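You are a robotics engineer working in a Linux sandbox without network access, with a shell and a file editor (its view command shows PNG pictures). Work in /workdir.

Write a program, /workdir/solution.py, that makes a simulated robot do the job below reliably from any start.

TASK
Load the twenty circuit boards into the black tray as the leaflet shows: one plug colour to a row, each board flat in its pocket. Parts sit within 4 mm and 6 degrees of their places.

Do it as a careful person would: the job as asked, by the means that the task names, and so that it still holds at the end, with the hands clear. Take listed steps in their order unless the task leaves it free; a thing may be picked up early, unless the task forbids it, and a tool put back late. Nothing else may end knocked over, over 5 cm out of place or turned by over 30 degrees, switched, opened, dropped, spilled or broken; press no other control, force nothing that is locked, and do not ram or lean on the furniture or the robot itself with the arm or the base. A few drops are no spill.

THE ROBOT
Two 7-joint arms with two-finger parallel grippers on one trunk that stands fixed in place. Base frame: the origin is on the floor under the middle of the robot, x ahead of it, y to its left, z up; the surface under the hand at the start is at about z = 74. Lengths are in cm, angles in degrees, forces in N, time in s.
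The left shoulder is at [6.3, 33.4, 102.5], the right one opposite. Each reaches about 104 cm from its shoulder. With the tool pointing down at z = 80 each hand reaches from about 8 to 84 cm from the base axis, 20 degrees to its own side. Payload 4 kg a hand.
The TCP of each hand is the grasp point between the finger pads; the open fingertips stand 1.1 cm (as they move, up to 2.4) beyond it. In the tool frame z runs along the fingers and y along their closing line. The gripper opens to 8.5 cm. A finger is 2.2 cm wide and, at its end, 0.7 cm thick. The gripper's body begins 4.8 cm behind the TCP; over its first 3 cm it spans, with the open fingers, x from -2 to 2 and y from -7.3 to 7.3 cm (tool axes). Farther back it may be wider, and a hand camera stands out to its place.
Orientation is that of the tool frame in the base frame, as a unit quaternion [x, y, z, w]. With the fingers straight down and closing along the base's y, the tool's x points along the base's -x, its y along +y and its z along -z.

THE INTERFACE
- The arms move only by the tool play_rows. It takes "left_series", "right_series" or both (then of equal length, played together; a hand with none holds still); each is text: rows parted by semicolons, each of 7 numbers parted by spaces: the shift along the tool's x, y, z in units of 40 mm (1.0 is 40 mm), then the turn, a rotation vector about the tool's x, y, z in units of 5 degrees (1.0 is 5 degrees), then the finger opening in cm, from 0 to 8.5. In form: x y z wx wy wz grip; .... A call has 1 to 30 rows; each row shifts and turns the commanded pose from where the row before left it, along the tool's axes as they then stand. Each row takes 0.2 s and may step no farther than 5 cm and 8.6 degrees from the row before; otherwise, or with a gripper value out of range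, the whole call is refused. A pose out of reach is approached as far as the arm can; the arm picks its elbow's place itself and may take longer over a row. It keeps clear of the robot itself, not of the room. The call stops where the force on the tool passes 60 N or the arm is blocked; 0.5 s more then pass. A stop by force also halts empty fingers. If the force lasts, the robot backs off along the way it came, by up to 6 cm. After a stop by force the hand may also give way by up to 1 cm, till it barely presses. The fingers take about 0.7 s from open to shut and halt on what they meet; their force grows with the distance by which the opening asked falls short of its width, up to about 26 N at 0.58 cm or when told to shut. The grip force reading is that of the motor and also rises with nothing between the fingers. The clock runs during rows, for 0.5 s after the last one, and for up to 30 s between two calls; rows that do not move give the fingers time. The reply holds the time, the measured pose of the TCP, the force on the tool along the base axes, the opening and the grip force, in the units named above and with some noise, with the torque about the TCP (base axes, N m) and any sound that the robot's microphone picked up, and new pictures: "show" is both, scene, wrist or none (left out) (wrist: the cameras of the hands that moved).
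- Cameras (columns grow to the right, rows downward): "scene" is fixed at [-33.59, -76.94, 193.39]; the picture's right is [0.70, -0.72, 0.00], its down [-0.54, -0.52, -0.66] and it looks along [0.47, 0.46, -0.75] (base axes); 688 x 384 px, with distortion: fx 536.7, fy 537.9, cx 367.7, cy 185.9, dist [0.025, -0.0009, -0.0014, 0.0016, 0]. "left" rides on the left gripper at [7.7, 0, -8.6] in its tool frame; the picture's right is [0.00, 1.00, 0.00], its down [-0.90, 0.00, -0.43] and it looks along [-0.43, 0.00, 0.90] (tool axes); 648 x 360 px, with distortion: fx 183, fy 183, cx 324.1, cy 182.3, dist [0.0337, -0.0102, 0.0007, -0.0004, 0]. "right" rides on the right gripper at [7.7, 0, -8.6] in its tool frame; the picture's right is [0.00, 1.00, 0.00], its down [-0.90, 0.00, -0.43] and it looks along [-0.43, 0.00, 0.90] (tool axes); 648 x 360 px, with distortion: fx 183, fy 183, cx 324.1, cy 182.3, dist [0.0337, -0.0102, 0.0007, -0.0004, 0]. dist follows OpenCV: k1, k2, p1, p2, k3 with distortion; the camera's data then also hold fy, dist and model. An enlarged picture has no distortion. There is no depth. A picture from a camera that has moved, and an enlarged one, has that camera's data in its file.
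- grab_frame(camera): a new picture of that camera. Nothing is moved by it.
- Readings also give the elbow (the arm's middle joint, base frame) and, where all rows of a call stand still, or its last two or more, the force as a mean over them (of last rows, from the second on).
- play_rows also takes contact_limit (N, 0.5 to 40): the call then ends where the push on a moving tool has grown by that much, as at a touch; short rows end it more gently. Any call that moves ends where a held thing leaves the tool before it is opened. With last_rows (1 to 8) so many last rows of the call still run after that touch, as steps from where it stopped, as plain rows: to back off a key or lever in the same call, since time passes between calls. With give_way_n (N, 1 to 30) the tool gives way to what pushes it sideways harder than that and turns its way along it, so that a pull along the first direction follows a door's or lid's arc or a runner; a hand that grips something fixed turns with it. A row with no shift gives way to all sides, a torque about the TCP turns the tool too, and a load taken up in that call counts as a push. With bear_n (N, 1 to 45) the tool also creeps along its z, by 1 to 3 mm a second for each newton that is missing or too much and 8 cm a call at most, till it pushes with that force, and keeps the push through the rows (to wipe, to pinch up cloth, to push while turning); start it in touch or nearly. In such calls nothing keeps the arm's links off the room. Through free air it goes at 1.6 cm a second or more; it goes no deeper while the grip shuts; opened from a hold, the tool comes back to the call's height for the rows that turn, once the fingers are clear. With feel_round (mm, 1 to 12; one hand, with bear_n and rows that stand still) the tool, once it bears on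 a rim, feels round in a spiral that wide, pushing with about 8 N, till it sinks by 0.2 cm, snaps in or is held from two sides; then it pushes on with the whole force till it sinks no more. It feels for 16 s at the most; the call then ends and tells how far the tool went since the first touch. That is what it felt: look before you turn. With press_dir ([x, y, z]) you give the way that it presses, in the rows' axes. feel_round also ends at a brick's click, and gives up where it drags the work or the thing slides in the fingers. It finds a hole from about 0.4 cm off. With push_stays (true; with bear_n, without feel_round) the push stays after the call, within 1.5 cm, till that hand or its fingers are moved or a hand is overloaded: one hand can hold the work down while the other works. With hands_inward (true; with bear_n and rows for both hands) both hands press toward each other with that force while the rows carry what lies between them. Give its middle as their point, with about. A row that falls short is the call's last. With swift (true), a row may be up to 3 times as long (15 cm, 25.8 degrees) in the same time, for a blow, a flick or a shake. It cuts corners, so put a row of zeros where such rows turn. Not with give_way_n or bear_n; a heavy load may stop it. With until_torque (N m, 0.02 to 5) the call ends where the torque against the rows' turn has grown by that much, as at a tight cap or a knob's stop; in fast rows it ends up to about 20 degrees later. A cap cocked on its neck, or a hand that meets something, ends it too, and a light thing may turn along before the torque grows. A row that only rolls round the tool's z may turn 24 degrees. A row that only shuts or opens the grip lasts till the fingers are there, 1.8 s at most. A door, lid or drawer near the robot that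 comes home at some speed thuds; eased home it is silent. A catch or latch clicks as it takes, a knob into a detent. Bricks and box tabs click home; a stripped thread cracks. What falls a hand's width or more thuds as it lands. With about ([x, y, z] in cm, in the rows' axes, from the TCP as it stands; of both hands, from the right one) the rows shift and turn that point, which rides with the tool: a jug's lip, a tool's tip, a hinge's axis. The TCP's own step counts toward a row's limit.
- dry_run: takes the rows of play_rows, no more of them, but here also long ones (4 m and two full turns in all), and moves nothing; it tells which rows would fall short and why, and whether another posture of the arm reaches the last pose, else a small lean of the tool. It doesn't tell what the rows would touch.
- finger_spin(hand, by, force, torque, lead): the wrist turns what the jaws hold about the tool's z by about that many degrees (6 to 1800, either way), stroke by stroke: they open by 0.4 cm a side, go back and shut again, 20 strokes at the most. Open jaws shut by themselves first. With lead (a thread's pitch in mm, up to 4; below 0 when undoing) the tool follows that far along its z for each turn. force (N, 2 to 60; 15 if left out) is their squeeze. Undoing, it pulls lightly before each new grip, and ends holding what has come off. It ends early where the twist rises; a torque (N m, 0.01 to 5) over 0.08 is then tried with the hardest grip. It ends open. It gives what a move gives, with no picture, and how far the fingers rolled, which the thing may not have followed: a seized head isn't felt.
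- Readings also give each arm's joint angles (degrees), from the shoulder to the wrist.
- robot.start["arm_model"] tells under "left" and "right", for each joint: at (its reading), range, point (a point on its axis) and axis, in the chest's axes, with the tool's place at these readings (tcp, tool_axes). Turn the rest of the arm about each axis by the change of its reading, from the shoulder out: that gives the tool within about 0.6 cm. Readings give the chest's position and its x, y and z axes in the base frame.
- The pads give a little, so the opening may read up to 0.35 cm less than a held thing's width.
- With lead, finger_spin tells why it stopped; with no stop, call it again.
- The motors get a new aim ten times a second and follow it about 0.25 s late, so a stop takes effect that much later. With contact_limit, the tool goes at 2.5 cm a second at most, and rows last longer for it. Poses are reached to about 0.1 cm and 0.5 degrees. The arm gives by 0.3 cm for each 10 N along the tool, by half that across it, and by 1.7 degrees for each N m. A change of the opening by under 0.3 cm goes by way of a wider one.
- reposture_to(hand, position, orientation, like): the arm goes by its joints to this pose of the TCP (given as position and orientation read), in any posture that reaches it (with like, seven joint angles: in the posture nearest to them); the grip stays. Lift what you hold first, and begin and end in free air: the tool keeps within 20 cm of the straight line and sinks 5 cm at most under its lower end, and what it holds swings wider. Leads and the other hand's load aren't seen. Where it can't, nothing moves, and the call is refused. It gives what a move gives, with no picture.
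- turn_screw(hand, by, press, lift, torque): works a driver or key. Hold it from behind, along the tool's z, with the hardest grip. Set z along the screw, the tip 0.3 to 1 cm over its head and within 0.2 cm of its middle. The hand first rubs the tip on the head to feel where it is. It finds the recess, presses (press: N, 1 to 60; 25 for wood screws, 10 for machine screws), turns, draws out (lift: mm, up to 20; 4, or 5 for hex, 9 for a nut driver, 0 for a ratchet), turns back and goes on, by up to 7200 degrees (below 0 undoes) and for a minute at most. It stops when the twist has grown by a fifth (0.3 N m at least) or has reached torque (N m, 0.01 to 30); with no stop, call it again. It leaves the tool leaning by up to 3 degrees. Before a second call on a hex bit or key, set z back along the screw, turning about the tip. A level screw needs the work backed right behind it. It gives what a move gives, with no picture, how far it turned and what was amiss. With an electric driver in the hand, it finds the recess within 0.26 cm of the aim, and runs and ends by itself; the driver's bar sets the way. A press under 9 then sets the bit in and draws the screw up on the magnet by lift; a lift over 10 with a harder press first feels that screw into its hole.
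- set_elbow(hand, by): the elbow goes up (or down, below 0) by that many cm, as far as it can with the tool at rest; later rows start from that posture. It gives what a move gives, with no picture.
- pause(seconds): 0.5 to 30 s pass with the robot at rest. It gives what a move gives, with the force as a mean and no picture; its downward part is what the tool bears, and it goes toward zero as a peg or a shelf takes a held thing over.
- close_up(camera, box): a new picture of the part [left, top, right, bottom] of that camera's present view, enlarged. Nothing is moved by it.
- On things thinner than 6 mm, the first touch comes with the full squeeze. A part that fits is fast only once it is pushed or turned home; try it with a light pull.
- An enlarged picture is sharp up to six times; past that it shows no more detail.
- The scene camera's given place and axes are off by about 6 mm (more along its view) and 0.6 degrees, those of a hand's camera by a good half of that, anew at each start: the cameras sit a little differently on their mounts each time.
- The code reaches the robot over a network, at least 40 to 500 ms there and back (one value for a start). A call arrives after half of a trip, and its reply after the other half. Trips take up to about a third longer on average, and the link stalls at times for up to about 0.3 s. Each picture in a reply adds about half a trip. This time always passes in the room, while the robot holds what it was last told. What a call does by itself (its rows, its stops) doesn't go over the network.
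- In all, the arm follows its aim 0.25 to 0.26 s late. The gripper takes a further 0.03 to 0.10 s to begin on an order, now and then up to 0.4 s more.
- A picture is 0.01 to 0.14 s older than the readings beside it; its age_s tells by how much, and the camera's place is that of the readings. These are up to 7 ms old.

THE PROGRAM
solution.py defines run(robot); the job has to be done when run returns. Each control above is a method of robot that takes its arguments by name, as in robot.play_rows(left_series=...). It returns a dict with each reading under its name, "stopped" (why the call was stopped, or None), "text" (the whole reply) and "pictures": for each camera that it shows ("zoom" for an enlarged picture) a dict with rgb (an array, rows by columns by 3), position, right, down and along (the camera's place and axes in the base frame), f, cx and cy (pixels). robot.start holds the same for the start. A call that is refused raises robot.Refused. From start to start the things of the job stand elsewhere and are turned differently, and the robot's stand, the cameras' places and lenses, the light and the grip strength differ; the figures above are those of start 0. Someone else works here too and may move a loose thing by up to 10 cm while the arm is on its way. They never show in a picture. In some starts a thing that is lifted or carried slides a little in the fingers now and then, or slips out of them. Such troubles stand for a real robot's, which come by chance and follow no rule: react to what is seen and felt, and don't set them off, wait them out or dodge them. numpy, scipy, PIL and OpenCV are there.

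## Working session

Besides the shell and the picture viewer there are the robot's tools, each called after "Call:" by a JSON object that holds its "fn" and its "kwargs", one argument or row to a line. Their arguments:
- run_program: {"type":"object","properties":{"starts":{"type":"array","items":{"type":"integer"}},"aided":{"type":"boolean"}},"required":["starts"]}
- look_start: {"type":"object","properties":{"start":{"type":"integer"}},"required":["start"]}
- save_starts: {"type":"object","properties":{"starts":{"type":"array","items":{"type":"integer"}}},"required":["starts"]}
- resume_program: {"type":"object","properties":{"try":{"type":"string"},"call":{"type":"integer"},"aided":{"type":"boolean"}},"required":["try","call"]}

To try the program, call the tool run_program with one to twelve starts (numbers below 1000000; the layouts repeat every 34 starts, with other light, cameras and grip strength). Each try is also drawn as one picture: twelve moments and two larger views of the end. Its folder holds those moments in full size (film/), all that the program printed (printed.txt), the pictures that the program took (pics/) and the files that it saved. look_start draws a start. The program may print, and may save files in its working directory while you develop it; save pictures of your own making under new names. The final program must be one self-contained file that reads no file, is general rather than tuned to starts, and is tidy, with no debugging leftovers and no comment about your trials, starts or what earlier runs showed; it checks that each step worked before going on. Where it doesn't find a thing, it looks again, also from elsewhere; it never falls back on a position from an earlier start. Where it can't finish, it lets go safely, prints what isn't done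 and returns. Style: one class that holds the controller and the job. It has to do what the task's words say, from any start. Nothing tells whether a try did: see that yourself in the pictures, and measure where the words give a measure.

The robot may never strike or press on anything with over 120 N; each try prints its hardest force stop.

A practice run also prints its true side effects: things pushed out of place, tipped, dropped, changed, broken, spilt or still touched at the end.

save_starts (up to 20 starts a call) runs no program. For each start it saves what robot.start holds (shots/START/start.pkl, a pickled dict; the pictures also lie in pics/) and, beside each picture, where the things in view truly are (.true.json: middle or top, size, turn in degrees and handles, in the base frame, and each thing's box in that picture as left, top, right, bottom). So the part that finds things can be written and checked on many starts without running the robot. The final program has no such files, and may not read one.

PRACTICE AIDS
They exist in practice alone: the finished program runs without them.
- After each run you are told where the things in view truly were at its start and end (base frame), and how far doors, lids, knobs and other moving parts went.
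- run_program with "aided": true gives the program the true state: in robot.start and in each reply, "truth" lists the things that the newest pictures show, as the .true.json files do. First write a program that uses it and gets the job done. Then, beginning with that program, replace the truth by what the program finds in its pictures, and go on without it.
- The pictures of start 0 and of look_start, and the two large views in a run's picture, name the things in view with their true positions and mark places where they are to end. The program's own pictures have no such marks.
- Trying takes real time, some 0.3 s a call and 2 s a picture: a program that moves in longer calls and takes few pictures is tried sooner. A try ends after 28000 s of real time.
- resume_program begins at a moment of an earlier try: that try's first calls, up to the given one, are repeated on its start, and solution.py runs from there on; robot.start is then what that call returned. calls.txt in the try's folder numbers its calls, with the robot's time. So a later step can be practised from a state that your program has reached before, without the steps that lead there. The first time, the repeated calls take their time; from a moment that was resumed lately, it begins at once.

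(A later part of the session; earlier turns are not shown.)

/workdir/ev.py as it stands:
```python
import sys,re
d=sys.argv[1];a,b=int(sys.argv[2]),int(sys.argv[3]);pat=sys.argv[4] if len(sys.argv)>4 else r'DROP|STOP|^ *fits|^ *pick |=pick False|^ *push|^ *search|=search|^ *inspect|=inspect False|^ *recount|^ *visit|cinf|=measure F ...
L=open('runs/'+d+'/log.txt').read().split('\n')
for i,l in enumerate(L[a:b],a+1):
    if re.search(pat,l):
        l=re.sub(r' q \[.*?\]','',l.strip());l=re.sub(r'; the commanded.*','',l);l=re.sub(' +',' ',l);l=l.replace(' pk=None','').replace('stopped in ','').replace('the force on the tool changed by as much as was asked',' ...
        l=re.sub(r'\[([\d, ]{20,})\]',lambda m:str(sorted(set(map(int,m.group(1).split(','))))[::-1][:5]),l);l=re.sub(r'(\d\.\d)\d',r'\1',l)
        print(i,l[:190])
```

```bash
cd /workdir && f(){ sed -n $2p runs/$1/log.txt | sed -E 's/ +/ /g' | cut -c1-${3:-210}; echo ...; }; f 015_start14 3644,3659 260;  python3 ev.py 015_start14 2278 2400 | head -12; echo; python3 ev.py 015_start13 1322 1405; python3 ev.py 015_start13 1614 1895 | grep -v "^[0-9]* fits" ; python3 ev.py 015_start13 1880 1895 | tail -5; python3 ev.py 015_start13 2400 2531 | head -12;  python3 ev.py 015_start13 2515 2531; python3 ev.py 015_start13 2800 2870;  grep -h "^ *tray" runs/015_start13/log.txt
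```

```text
 pick leg<c166.5 <black P(46.33 18.06 78.65 y125.0 t97.7) pk=None> left g1420(side1 lean30 var15) -> P(44.72 25.55 75.29 y119.9 t25.0) pk=False>
 travel left P(40.79 23.20 81.37 y116.5 t92.3)
 #1551 dry_run left hand would fall short: row 19, 20, 21, 22, 23, 24, 25, 26 (row 19: the arm would meet the robot's body; short by 7.7 cm and 16.0 degrees; another posture of the arm reaches the last pose)
 #1552 dry_run left hand would fall short: row 20, 21, 22, 23 (row 20: joint 6, 7 at its end (1 is at the shoulder); short by 11.4 cm and 21.0 degrees; another posture of the arm reaches the last pose)
 #1553 dry_run left hand would fall short: row 20, 21, 22, 23, 24, 25 (row 20: joint 7 at its end (1 is at the shoulder); short by 0.7 cm and 13.0 degrees; another posture of the arm reaches the last pose)
 reposture left P(40.79 23.20 81.37 y116.5 t92.3)
 #1554 t1977.1 play_rows left rows2 [ 43.04 66.57 100.17] F [ 0.9 -0.1 0. ] o 8.48 g 0.0 q [-43 28 -2 78 1 75 90] 
 #1555 t1978.0 reposture_to left rows1 [ 43.13 66.48 100.02] F [-0.7 0.1 -0.7] o 8.48 g 0.1 q [-43 28 -2 78 1 74 90] 
 =reposture True 
 travel left P(40.79 23.20 81.37 y116.5 t92.3) False
 #1556 dry_run left hand would fall short: row 19, 20, 21, 22, 23, 24, 25, 26 (row 19: the arm would meet the robot's body; short by 7.7 cm and 16.0 degrees; another posture of the arm reaches the last pose)
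 #1557 dry_run left hand would fall short: row 20, 21, 22, 23 (row 20: joint 6, 7 at its end (1 is at the shoulder); short by 11.2 cm and 21.0 degrees; another posture of the arm reaches the last pose)
 #1558 dry_run left hand would fall short: row 20, 21, 22, 23, 24, 25 (row 20: joint 7 at its end (1 is at the shoulder); short by 0.7 cm and 13.0 degrees; another posture of the arm reaches the last pose)
 =travel False 
 =travel False 
 =pick False 
...
2279 DROP 27 36 P(45.6 4.9 80.8 y46.6 t0.0)
2283 =insert False
2286 search arr(4, 3)
2297 inspect [44.0 3.7 79.5]
2315 =inspect False
2331 fits view224 [54, 29, 17, 9, 8] P(38.3 9.9 77.1 y0.1 t1.0) P(47.7 5.8 78.7 y66.3 t15.3) P(49.5 9.7 77.0 y-2.0 t1.8)
2332 =search True
2336 =plan_turn ns cinf
2337 =plan ns cinf
2340 pick leg<c0.2 <black P(47.7 5.8 78.7 y66.3 t15.3)> left g9(side0 lean-10 var0) -> P(38.3 2.3 77.5 y-0.1 t0.0) pk=True>
2345 fits view225 [52] P(47.7 5.8 78.7 y66.3 t15.2)
2357 fits view226 [51] P(47.7 5.8 81.7 y67.5 t15.6)

1324 pick leg<c0.6 <blue P(27.4 -40.5 73.9 y-96.0 t0.0)> left g6(side0 lean-25 var0) -> P(49.4 0.0 77.4 y0.1 t0.0) pk=True>
1330 fits view144 [46] P(27.4 -40.4 74.0 y-95.6 t0.4)
1342 fits view145 [45] P(27.4 -40.4 77.0 y-95.6 t0.4)
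1348 DROP 9 38 P(23.8 -26.0 82.9 y-157.8 t0.3)
1351 =insert False
1354 search arr(3, 3)
1403 fits view155 [55, 46, 44, 0] P(35.5 -56.2 73.8 y163.4 t0.5)
1404 =search False
1615 search list25
1847 =search True
1851 pick leg<c0.0 <blue P(59.2 6.7 80.3 y-0.3 t60.7)> left g11(side0 lean0 var0) -> P(49.4 0.0 77.4 y0.1 t0.0) pk=True>
1858 =measure False <blue P(59.2 6.7 80.3 y-0.3 t60.7)>
1859 search [[59.2 6.7 80.3]]
1889 =search True
1890 =pick False
1892 =plan ns cinf
1894 =plan_push ns cinf
1888 fits view249 [53, 52, 31, 30, 27] P(60.9 7.2 77.0 y-0.0 t0.4) P(60.7 14.7 77.0 y-0.2 t0.2) P(60.7 0.0 76.9 y0.1 t1.6) P(71.9 7.5 76.2 y1.0 t7.7)
1889 =search True
1890 =pick False
1892 =plan ns cinf
1894 =plan_push ns cinf
2403 =insert False
2406 search arr(4, 3)
2417 inspect [66.0 26.1 75.2]
2423 fits view303 [55, 0] P(66.7 25.8 73.9 y-28.8 t0.4)
2425 =search True
2429 pick leg<c0.3 <black P(66.7 25.8 73.9 y-28.8 t0.0)> left g35(side1 lean5 var0) -> P(38.2 -7.3 77.4 y0.1 t0.0) pk=True>
2434 fits view304 [53] P(66.7 25.8 73.9 y-28.8 t0.2)
2446 fits view305 [49] P(66.6 25.9 77.0 y-28.7 t0.2)
2455 fits view306 [51] P(38.3 -7.3 81.6 y0.0 t0.4)
2465 fits view307 [51] P(38.3 -7.4 77.4 y0.5 t0.2)
2473 fits view308 [54] P(38.3 -7.4 77.0 y0.6 t0.3)
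2483 fits view309 [52] P(71.8 14.8 77.0 y-0.4 t0.2)
2516 fits view318 [54, 29, 28, 19, 18] P(60.6 14.6 77.0 y-0.3 t0.5) P(60.8 7.2 77.0 y-0.0 t0.2) P(71.9 7.2 76.6 y0.3 t2.3)
2517 fits view319 [54, 51, 50, 29, 28] P(60.6 14.6 77.0 y-0.3 t0.5) P(60.8 7.2 77.0 y-0.0 t0.2) P(60.6 -0.0 77.0 y0.1 t0.1)
2518 fits view320 [52, 51, 48, 35, 33] P(71.9 14.8 76.9 y-0.5 t0.1) P(71.9 -0.0 76.9 y0.0 t0.1) P(71.8 7.3 76.9 y0.3 t0.2)
2527 fits view322 [54, 52, 51, 49, 35] P(72.0 0.0 77.0 y-0.1 t0.6) P(71.8 -7.2 77.0 y-0.2 t0.4) P(72.0 -14.6 77.0 y-0.2 t0.3)
2528 fits view323 [52, 51, 49, 33, 29] P(72.0 0.0 77.0 y-0.1 t0.6) P(71.9 7.4 76.9 y0.4 t0.5) P(71.8 -7.2 77.0 y-0.2 t0.7)
2529 fits view324 [49, 33, 31, 29, 28] P(71.9 7.4 77.0 y0.4 t0.6) P(71.9 14.8 77.0 y-0.3 t0.3) P(72.0 0.0 76.9 y-0.0 t2.0)
2530 =search False
2803 fits view387 [51, 34, 31, 28, 27] P(60.6 -7.1 76.9 y1.1 t0.2) P(60.6 0.1 76.9 y0.1 t0.8) P(71.9 -7.1 76.9 y-0.2 t0.1) P(60.5 -14.5 77.1 y0.4 t0.5) P(49.4 -7.3 77.0 y0.5 t0.7)
2804 fits view388 [51, 49, 48, 33, 30] P(60.9 7.3 77.0 y-0.1 t0.1) P(60.7 14.7 77.0 y-0.3 t0.3) P(71.9 7.5 76.9 y0.2 t0.5) P(60.8 0.1 76.6 y0.3 t30.7)
2805 =search True
2807 load_row white
2810 pick leg<c0.4 <white P(60.8 0.1 76.6 y0.3 t30.7)> left g7(side0 lean-20 var0) -> P(71.8 7.4 77.4 y0.1 t0.0) pk=True>
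2815 fits view389 [0]
2816 =measure False <white P(60.8 0.1 76.6 y0.3 t30.7)>
2817 search [[60.8 0.1 76.6]]
2828 fits view392 [52, 51, 50, 23, 21] P(60.7 14.7 77.0 y-0.3 t0.1) P(60.9 7.3 77.0 y-0.2 t0.3) P(70.4 14.3 80.0 y-0.5 t59.9)
2829 =search True
2830 =pick False
2833 pick leg<c0.9 <white P(70.4 14.3 80.0 y-0.5 t59.9)> left g59(side2 lean10 var0) -> P(71.8 7.4 77.4 y0.1 t0.0) pk=True>
2846 fits view393 [45, 26, 25, 15, 11] P(71.8 14.8 77.0 y-0.4 t0.3) P(71.8 7.3 77.1 y0.6 t0.6)
2847 =measure False <white P(70.4 14.3 80.0 y-0.5 t59.9)>
2848 search [[70.4 14.3 80.0]]
2866 fits view396 [50, 49, 25, 23, 22] P(71.9 14.7 77.0 y-0.4 t0.1) P(71.8 7.3 77.0 y0.3 t0.1)
2867 =search True
2868 =pick False
2870 load_row orange
  tray P(55.04 0.02 78.48 y0.1 t0.0) [array([ 0.01,  0.09, -0.68, -0.05,  0.38, -0.22]), array([-0.05, -0.04, -0.34,  0.43,  0.05, -0.03])] [P(79.84 -43.98 73.98 y1.0 t0.0)]
```

```bash
cd /workdir && wc -l core.py && sed -n 1,420p core.py
```

```text
1504 core.py
"""Loads the twenty circuit boards into the tray, one plug colour to a row.

The hand cameras are calibrated on the tray's pockets. Each board is then gripped by its plug,
measured in the hand, lowered into a pocket and checked there. Where no one grip suits both the
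board's place and a pocket, the board is laid down on the way and gripped anew. A board that has
been moved or has slipped is searched for, and turned face up again if need be.

Lengths are in cm and angles in degrees; a pose is a 4 x 4 matrix.
"""
import itertools
from types import SimpleNamespace

import cv2
import numpy as np
from scipy.ndimage import gaussian_filter1d, map_coordinates
from scipy.optimize import least_squares
from scipy.spatial import KDTree
from scipy.spatial.transform import Rotation

HANDS = ("left", "right")
SIDE = {"left": 1.0, "right": -1.0}

# The leaflet's steps: the rows from the far one to the near one, with all plugs pointing away.
COLOURS = ("white", "orange", "blue", "black")
COLUMNS = 5

# Tray frame: on the deck amid the pockets, x the way the plugs point.
TABLE_GUESS = 74.0
DECK_HEIGHT, POCKET_DEPTH, RIM_HEIGHT = 4.5, 1.5, 3.15
ENTRY_HEIGHT = 0.5  # of a held board over its seat when the fingertips come near the deck
ROW_PITCH, COLUMN_PITCH = 11.2, 7.36
POCKET_HALF, POCKET_NOTCH = (4.89, 3.14), (1.69, -1.27)
RIM_INNER, RIM_OUTER = (27.1, 19.7), (28.3, 21.0)
BENCH = ((-34.0, -66.0), (51.0, 66.0))
BENCH_RAIL = ((51.0, -90.0, 0.0), (60.0, 90.0, 12.0))
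EASEL_SLOPE, EASEL_HEIGHT, EASEL_HALF = 2.2, 32.0, 23.0

# Board frame: under the middle of the board, x toward the plug. A box is (low corner, high corner).
BOARD_HALF, BOARD_NOTCH, BOARD_TOP = (4.6, 2.9), (1.4, -1.0), 0.16
BOARD_CORNERS = np.array([(-4.6, -2.9, 0), (1.4, -2.9, 0), (1.4, -1, 0), (4.6, -1, 0), (4.6, 2.9, 0), (-4.6, 2.9, 0)])
BODY = ((-4.6, -2.9, 0.0), (1.4, 2.9, 0.6))
TAB = ((1.4, -1.0, 0.0), (4.6, 2.9, 0.6))
PLUG = ((2.5, -0.8, 0.0), (4.3, 2.7, 2.4))
CHIP = ((-1.72, -0.82, 0.0), (-0.68, 0.22, 0.3))
COIL = ((0.05, -2.55, 0.0), (0.95, -1.45, 0.5))
CAPACITORS = (((-2.35, 1.28, 0.0), (-1.25, 2.38, 1.1)), ((-3.9, 1.08, 0.0), (-2.8, 2.18, 1.1)))
CERAMICS = (((0.35, 0.8, 0.0), (0.85, 2.0, 0.5)), ((-1.5, -2.3, 0.0), (-0.9, -1.5, 0.5)))
EDGE_SPOTS = (((3.3, -1.0), (3.3, 2.9)), ((-0.3, -2.9), (-0.3, 2.9)), ((-3.4, -2.9), (-3.4, 2.9)),
              ((-4.6, -2.4), (1.4, -2.4)))
PATTERN_STEP, PATCH_HALF = 0.04, 0.48

# Tool frame.
CAMERA_MOUNT = (7.7, 0.0, -8.6)
CLEAR_VIEW = (140, 0, 508, 204)  # the part of a hand's picture that the fingers leave free
CLEAR_VIEW_LEAN = 6.5            # between the middle of that part and the fingers' direction
FULL_OPENING, FINGER_HALF = 8.5, 1.1
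APPROACH_GAP, TIGHT_GAP, SQUEEZE = 1.4, 0.6, 1.2

STEP_SIZES = np.array([1.0, 1.0, 1.0, 15.0, 15.0, 15.0])  # shifts and turns that move a board about alike
MAP_STEP, MAP_LOW, MAP_HIGH = 0.2, (-20.0, -110.0), (130.0, 110.0)


def turn(axis, degrees):
    """Poses that turn about x, y or z (axis 0, 1 or 2)."""
    angle = np.radians(np.asarray(degrees, float))
    pose = np.tile(np.eye(4), angle.shape + (1, 1))
    i, j = (axis + 1) % 3, (axis + 2) % 3
    pose[..., i, i] = pose[..., j, j] = np.cos(angle)
    pose[..., j, i] = np.sin(angle)
    pose[..., i, j] = -np.sin(angle)
    return pose


def shift(x, y, z):
    offset = np.stack(np.broadcast_arrays(x, y, z), -1)
    pose = np.tile(np.eye(4), offset.shape[:-1] + (1, 1))
    pose[..., :3, 3] = offset
    return pose


def raised(pose, height):
    return shift(0.0, 0.0, height) @ pose


def nudge(step):
    """The pose of a shift (three numbers) and a rotation vector (three more)."""
    pose = np.eye(4)
    pose[:3, 3] = step[:3]
    pose[:3, :3] = cv2.Rodrigues(np.radians(step[3:]))[0]
    return pose


def between(start, end):
    """The step, as nudge takes it, that leads from one pose to another."""
    step = np.linalg.inv(start) @ end
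    return np.r_[step[:3, 3], Rotation.from_matrix(step[:3, :3]).as_rotvec(degrees=True)]


def near(one, other, distance, angle):
    step = between(one, other)
    return np.linalg.norm(step[:3]) <= distance and np.linalg.norm(step[3:]) <= angle


def moved(pose, points):
    return np.asarray(points, float) @ pose[:3, :3].T + pose[:3, 3]


def wrap(degrees):
    return (degrees + 180.0) % 360.0 - 180.0


def bearing(vector):
    return np.degrees(np.arctan2(vector[..., 1], vector[..., 0]))


def arccos(value):
    return np.degrees(np.arccos(np.clip(value, -1.0, 1.0)))


def yaw_of(pose):
    """The part of a pose's rotation that is about the vertical."""
    return np.degrees(np.arctan2(pose[..., 1, 0] - pose[..., 0, 1], pose[..., 0, 0] + pose[..., 1, 1]))


def corners(box, margin=0.0):
    grow = np.array([margin, margin, 0.0])
    return np.array(list(itertools.product(*zip(box[0] - grow, box[1] + grow))))


def skin(box, spacing):
    """Points all over the faces of a box."""
    lines = [np.linspace(a, b, int(np.ceil(abs(b - a) / spacing)) + 1) for a, b in zip(*box)]
    points = np.stack(np.meshgrid(*lines), -1).reshape(-1, 3)
    return points[((points == box[0]) | (points == box[1])).any(1)]


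def grid(low, high, step, z):
    """Points on a level plane: x grows along the rows, y along the columns."""
    xs, ys = (np.arange(a, b + step / 2, step) for a, b in zip(low, high))
    return np.stack(np.broadcast_arrays(xs[:, None], ys[None, :], z), -1)


def cheapest(legs):
    return min(legs, key=lambda leg: leg.cost)


UP = np.array([0.0, 0.0, 1.0])
DOWN = turn(1, 180.0)  # the tool with its fingers straight down


def height_over(heights, points):
    """How far points stand above a height map."""
    rows, columns = (np.int32((points[..., i] - MAP_LOW[i]) / MAP_STEP + 0.5).clip(0, heights.shape[i] - 1)
                     for i in (0, 1))
    return points[..., 2] - heights[rows, columns]


def clearance(heights, poses, points):
    """For each pose, how far points that ride with it stay above a height map."""
    flat, gaps = np.float32(poses.reshape(-1, 4, 4)), []
    for part in np.array_split(flat, len(flat) // 500 + 1):
        placed = part[:, :3, :3] @ np.float32(points.T) + part[:, :3, 3:]
        gaps.append(height_over(heights, np.swapaxes(placed, 1, 2)).min(1))
    return np.concatenate(gaps).reshape(poses.shape[:-2])


# ---------------------------------------------------------------- the arm and the hand

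def arm_geometry(model, chest):
    """Link lengths and joint senses, found by turning the arm's model back to its upright posture."""
    pose, points, senses = np.eye(4), [], []
    for reading, point, axis in zip(model["at"], np.array(model["point"]), np.array(model["axis"])):
        points.append(moved(pose, point))
        senses.append(np.sign((pose[:3, :3] @ axis).sum()))
        pose = pose @ shift(*point) @ nudge(np.r_[0.0, 0.0, 0.0, -reading * axis]) @ shift(*-point)
    return SimpleNamespace(
        shoulder=np.r_[points[0][:2], points[1][2]] + chest,
        upper=points[3][2] - points[1][2],
        fore=points[5][2] - points[3][2],
        hand=moved(pose, model["tcp"])[2] - points[5][2],
        senses=np.array(senses),
        tool=pose[:3, :3] @ np.array(model["tool_axes"]).T)


def wrist_of(arm, poses):
    """The wrist's place, from the shoulder, for poses of the tool."""
    return poses[..., :3, 3] - arm.hand * poses[..., :3, 2] - arm.shoulder


def posture(arm, poses):
    """The easiest posture for each pose of the tool. Its cost is infinite where there is none."""
    def euler(m):
        return bearing(m[..., :2, 2]), arccos(m[..., 2, 2]), bearing(m[..., 2, :2] * [-1, 1])

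    swivel = np.arange(-45.0, 46.0, 15.0).reshape((-1,) + (1,) * (poses.ndim - 2))
    wrist = wrist_of(arm, poses)
    span, a, b = np.linalg.norm(wrist, axis=-1), arm.upper, arm.fore
    q4 = arccos((span ** 2 - a * a - b * b) / (2 * a * b))
    upper = (turn(2, bearing(wrist)) @ turn(1, arccos(wrist[..., 2] / span)) @ turn(2, swivel)
             @ turn(1, -arccos((a * a + span ** 2 - b * b) / (2 * a * span))))
    q1, q2, q3 = euler(upper)
    back = np.abs(q3) > 90
    q1, q2, q3 = wrap(q1 + 180 * back), np.where(back, -q2, q2), wrap(q3 + 180 * back)
    fore = (upper @ turn(1, q4))[..., :3, :3]
    q5, q6, q7 = euler(np.swapaxes(fore, -1, -2) @ poses[..., :3, :3] @ arm.tool.T)
    room = np.stack(np.broadcast_arrays(165 - abs(q1), 118 - abs(q2), q4 - 20, 139 - q4,
                                        130 - abs(q5), q6 - 15, 110 - q6, 167 - abs(q7)))
    cost = (np.clip(1 - room / 20, 0, 1) ** 2).sum(0) + (swivel / 50) ** 2
    cost[room.min(0) < 0] = np.inf
    table = np.stack(np.broadcast_arrays(q1, q2, q3, q4, q5, q6, q7, upper[..., 2, 2], cost), -1)
    best = np.take_along_axis(table, cost.argmin(0)[None, ..., None], 0)[0]
    return SimpleNamespace(joints=best[..., :7] * arm.senses, cost=best[..., 8],
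                           elbow_height=arm.shoulder[2] + a * best[..., 7])


def twist_of(arm, poses):
    """How far the tool is turned from having its camera on the side away from the shoulder."""
    return wrap(yaw_of(poses @ DOWN) - bearing(wrist_of(arm, poses)) - 180.0)


def sweep(arm, start, end, yaw, count):
    """Poses on a way on which the wrist swings round the shoulder and the tool turns by about yaw."""
    change = end @ np.linalg.inv(start)
    yaw += wrap(yaw_of(change) - yaw)
    lean = Rotation.from_matrix((turn(2, -yaw) @ change)[:3, :3]).as_rotvec()
    share = np.linspace(0.0, 1.0, count)
    poses = turn(2, yaw * share)
    leans = Rotation.from_rotvec(share[:, None] * lean).as_matrix()
    poses[:, :3, :3] = poses[:, :3, :3] @ leans @ start[:3, :3]
    ends = [(np.arctan2(y, x), np.hypot(x, y), z) for x, y, z in wrist_of(arm, np.array([start, end]))]
    angle, radius, height = np.linspace(*ends, count).T
    wrists = np.c_[radius * np.cos(angle), radius * np.sin(angle), height]
    poses[:, :3, 3] = arm.shoulder + wrists + arm.hand * poses[:, :3, 2]
    return poses


def drawn_in(arm, pose, upright):
    """The pose with the wrist at mid reach, where the tool can turn most freely."""
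    wrist = wrist_of(arm, pose)
    wrist[:2] *= 50.0 / np.hypot(*wrist[:2])
    result = turn(2, yaw_of(pose @ DOWN)) @ DOWN if upright else pose.copy()
    result[:3, 3] = arm.shoulder + wrist + arm.hand * result[:3, 2]
    result[2, 3] = pose[2, 3]
    return result


def arch(way, needed):
    """Heights along a way that rise and fall just once, at a gentle slope, and are never less than needed."""
    steps = np.array([between(a, b) for a, b in zip(way, way[1:])])
    along = np.r_[0.0, np.cumsum(np.linalg.norm(steps / STEP_SIZES, axis=1))]
    heights = (needed - 0.6 * np.maximum(abs(along[:, None] - along) - 2.0, 0.0)).max(1)
    return np.minimum(np.maximum.accumulate(heights), np.maximum.accumulate(heights[::-1])[::-1])


def paced(poses, stride=4.5):
    """One pose to a row along a way, with a gentle start and end."""
    steps = np.array([between(a, b) for a, b in zip(poses, poses[1:])])
    rows = np.maximum(np.linalg.norm(steps[:, :3], axis=1) / stride,
                      np.linalg.norm(steps[:, 3:], axis=1) / 8.0)
    marks = np.r_[0.0, np.cumsum(rows + 1e-6)]
    if marks[-1] < 0.3:
        return [poses[-1]]
    speeds = np.r_[1, 2, np.full(max(int(np.ceil(marks[-1])) - 2, 0), 3), 2, 1]
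    places = np.interp(np.cumsum(speeds[:-1]) / speeds.sum() * marks[-1], marks, np.arange(len(marks)))
    return [poses[int(at)] @ nudge(steps[int(at)] * (at % 1)) for at in places] + [poses[-1]]


def fingertip(opening):
    """How far the fingertips stand beyond the TCP."""
    return np.sqrt(5.7 ** 2 - (opening / 2 - 0.6) ** 2) - 3.28


def hand_points(narrow, wide):
    """Points on the hand, in the tool frame, for fingers that move between two openings."""
    tip, half = fingertip(narrow), wide / 2
    finger = np.vstack([skin(((-FINGER_HALF, narrow / 2, tip - 0.7), (FINGER_HALF, half + 0.7, tip)), 0.75),
                        skin(((-FINGER_HALF, half, tip - 4.3), (FINGER_HALF, half + 1.3, tip - 0.7)), 1.2),
                        skin(((-1.5, half - 0.5, -4.0), (1.5, half + 3.2, tip - 4.3)), 1.3)])
    body = [((-2.3, -7.2, -10.0), (2.3, 7.2, -4.0)), ((-4.2, -4.8, -18.0), (4.2, 4.8, -10.0)),
            ((6.0, -1.8, -12.0), (10.2, 1.8, -8.2)), ((-5.9, -2.1, -12.0), (-3.0, 2.1, -8.0)),
            ((4.2, -5.2, -17.0), (8.0, 5.2, -13.8))]
    wrist = skin(((-4.8, -4.8, -36.0), (4.8, 4.8, -21.0)), 4.8)
    return np.vstack([finger, finger * [1, -1, 1], wrist] + [skin(box, 1.7) for box in body])


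def board_points():
    return np.vstack([skin(box, 1.0) for box in (BODY, TAB, PLUG)])


def plug_grip(side, lean, shallow=0.0, skew=0.0):
    """The tool's pose in the board frame, and the width held, with the pads on the plug's upper half."""
    middle, size, height = np.mean(PLUG, 0), np.ptp(PLUG, axis=0), 1.15 + shallow
    width = size[0] if side % 180 else size[1]
    pad = grid((-FINGER_HALF, -3.0), (FINGER_HALF, 0.0), 0.1, 0.0).reshape(-1, 3)[:, [0, 2, 1]]
    along, _, up = moved(turn(1, lean) @ DOWN, pad).T
    touching = up - up.min() + height < size[2]
    return (shift(middle[0], middle[1], height - up.min()) @ turn(2, side + skew)
            @ shift(-along[touching].mean(), 0.0, 0.0) @ turn(1, lean) @ DOWN
            @ shift(0.0, 0.0, -fingertip(width))), width


def capacitor_grip(lean, roll):
    """The same for fingers on the sides of both capacitors."""
    front, rear = np.mean(CAPACITORS, 1)
    (x, y, _), width = (front + rear) / 2, np.ptp(CAPACITORS[0], axis=0)[1]
    return (shift(x, y, 0.45 + FINGER_HALF * abs(np.sin(np.radians(lean)))) @ turn(2, bearing(front - rear) + roll)
            @ turn(1, lean) @ DOWN @ shift(0.0, 0.0, -fingertip(width))), width


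def edge_grip(one, other, lean, roll, tilt):
    """The same for fingers on two opposite spots of the board's edge."""
    across = np.subtract(other, one)
    width, rise = np.linalg.norm(across) * abs(turn(2, tilt)[:2, 0])
    return (shift(*np.mean([one, other], 0), BOARD_TOP / 2) @ turn(2, bearing(across) - 90.0) @ turn(1, lean) @ DOWN
            @ turn(2, roll) @ turn(0, tilt) @ shift(0.0, 0.0, 0.7 + rise / 2 - fingertip(width))), width


def grip_table():
    """All the ways to hold a board: pose, width, cost, and the kind that each is once the fingers have shut.

    The plain ones, on the plug from above, come first. Shallow and skew ones fit into tight places.
    The others are for boards that do not lie face up, or whose plug is out of reach."""
    sides = {0: 0.0, 90: 0.3, 180: 0.5, 270: 0.3}
    plain = list(itertools.product(sides, range(-55, 56, 5)))
    entries = []
    for skew, shallow in itertools.product((0, -12, 12, -24, 24), (0.0, 0.25, 0.5)):
        for kind, (side, lean) in enumerate(plain):
            cost = sides[side] + (lean / 35) ** 2 + 16 * shallow + abs(skew) / 2
            entries.append((*plug_grip(side, lean, shallow, skew), cost, kind))
    others = [(*plug_grip(side, sign * lean), 5.0) for side in sides for sign in (-1, 1) for lean in range(60, 101, 10)]
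    others += [(*capacitor_grip(lean, roll), 9.0) for lean in range(-30, 31, 10) for roll in (0, 180)]
    for spots, lean, roll, tilt in itertools.product(EDGE_SPOTS, range(0, 360, 10), (0, 180), (0, -15, 15)):
        others.append((*edge_grip(*spots, lean, roll, tilt), 5.0 + abs(tilt) / 2))
    points = board_points()
    for pose, width, cost in others:
        x, _, z = moved(np.linalg.inv(pose), points).T
        if (z > np.where(abs(x) < 2.7, -3.5, -7.5)).all():
            entries.append((pose, width, cost, len(entries)))
    pose, width, cost, kind = map(np.array, zip(*entries))
    return SimpleNamespace(pose=pose, width=width, cost=cost, kind=kind, plain=np.arange(len(plain)))


def tipped_poses(angle):
    """Poses, in the frame of a flat board, of that board raised by an angle about each of its edges."""
    return np.array([turn(2, 90 * side) @ shift(half, 0.0, 0.0) @ turn(1, angle) @ shift(-half, 0.0, 0.0)
                     @ turn(2, -90 * side) for side, half in enumerate(BOARD_HALF * 2)])


# ---------------------------------------------------------------- pictures

def project(view, points, camera=None):
    camera = view.camera if camera is None else camera
    local = (points - camera[:3, 3]) @ camera[:3, :3]
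    return local[..., :2] / np.maximum(local[..., 2:], 0.1) * view.focal + view.centre


def sample(view, image, points):
    """The values of one of a view's images at points in the room; not a number outside it."""
    pixels = project(view, points)
    return map_coordinates(image, [pixels[..., 1], pixels[..., 0]], order=1, cval=np.nan)


def slant(view, pose):
    """The angle at which a view meets the face of a board; over 90 degrees it sees the back."""
    towards = view.camera[:3, 3] - pose[:3, 3]
    return arccos(towards @ pose[:3, 2] / np.linalg.norm(towards))


def greenness(rgb):
    red, green, blue = np.moveaxis(np.log(rgb + 12.0), -1, 0)
    return np.clip(np.minimum(green - blue, green - red + 0.12), 0.04, 0.25).astype(np.float32)


def blurred(image, sigma):
    return cv2.GaussianBlur(image, (0, 0), sigma)


def find_edges(view, image, frame, points, normals, reach, least):
    """Looks along each normal, which lies in the frame's x-y plane, for the steepest rise of the image.

    Gives which points have one, its pixel, and the direction across it in the picture."""
    tangents = np.cross([0.0, 0.0, 1.0], normals)
    across, step = np.linspace(-reach, reach, 41, retstep=True)
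    strips = (points[:, None, None] + across[:, None, None] * normals[:, None, None]
              + np.linspace(-0.25, 0.25, 7)[:, None] * tangents[:, None, None])
    profiles = sample(view, image, moved(frame, strips)).mean(2)
    slopes = gaussian_filter1d(profiles, max(1.0, 0.04 / step), axis=1, order=1, mode="nearest") / step
    best = np.nan_to_num(slopes).argmax(1)
    found = (slopes.max(1) > least) & (best > 1) & (best < len(across) - 2)
    places = (points + across[best, None] * normals)[found]
    pixels = project(view, moved(frame, places))
    along = project(view, moved(frame, places + 0.1 * tangents[found])) - pixels
    return found, pixels, along[:, ::-1] * [-1, 1] / np.linalg.norm(along, axis=1, keepdims=True)


def outline(half, notch):
    """Points on the straight stretches of a board's or a pocket's outline, and the outward normals."""
    (long, wide), (notch_x, notch_y) = half, notch
    marks = np.array([(x, wide, 0, 0, 1, 0) for x in np.linspace(-3.5, 3.6, 6)]
                     + [(x, -wide, 0, 0, -1, 0) for x in np.linspace(-3.5, 0.4, 4)]
                     + [(x, notch_y, 0, 0, -1, 0) for x in (2.4, 3.6)]
                     + [(-long, y, 0, -1, 0, 0) for y in np.linspace(-1.9, 1.9, 5)]
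                     + [(notch_x, -1.9, 0, 1, 0, 0), (long, -0.35, 0, 1, 0, 0), (long, 2.2, 0, 1, 0, 0)])
    return marks[:, :3], marks[:, 3:]


def pocket_middles():
    """The pockets in the tray frame, row by row in the leaflet's order."""
    return np.array([((1.5 - row) * ROW_PITCH, (2 - column) * COLUMN_PITCH, 0.0)
                     for row in range(len(COLOURS)) for column in range(COLUMNS)])


def inside(points, box, margin=0.0):
    low, high = np.array(box)[:, :2]
    return ((points[..., :2] >= low - margin) & (points[..., :2] <= high + margin)).all(-1)


def spot_tray(views, deck):
    """Where the grid of dark pockets fits the views best: its score (0 to 1) and its pose."""
    step, low, half = 0.25, np.array([5.0, -65.0]), np.array([30.0, 27.0])
```

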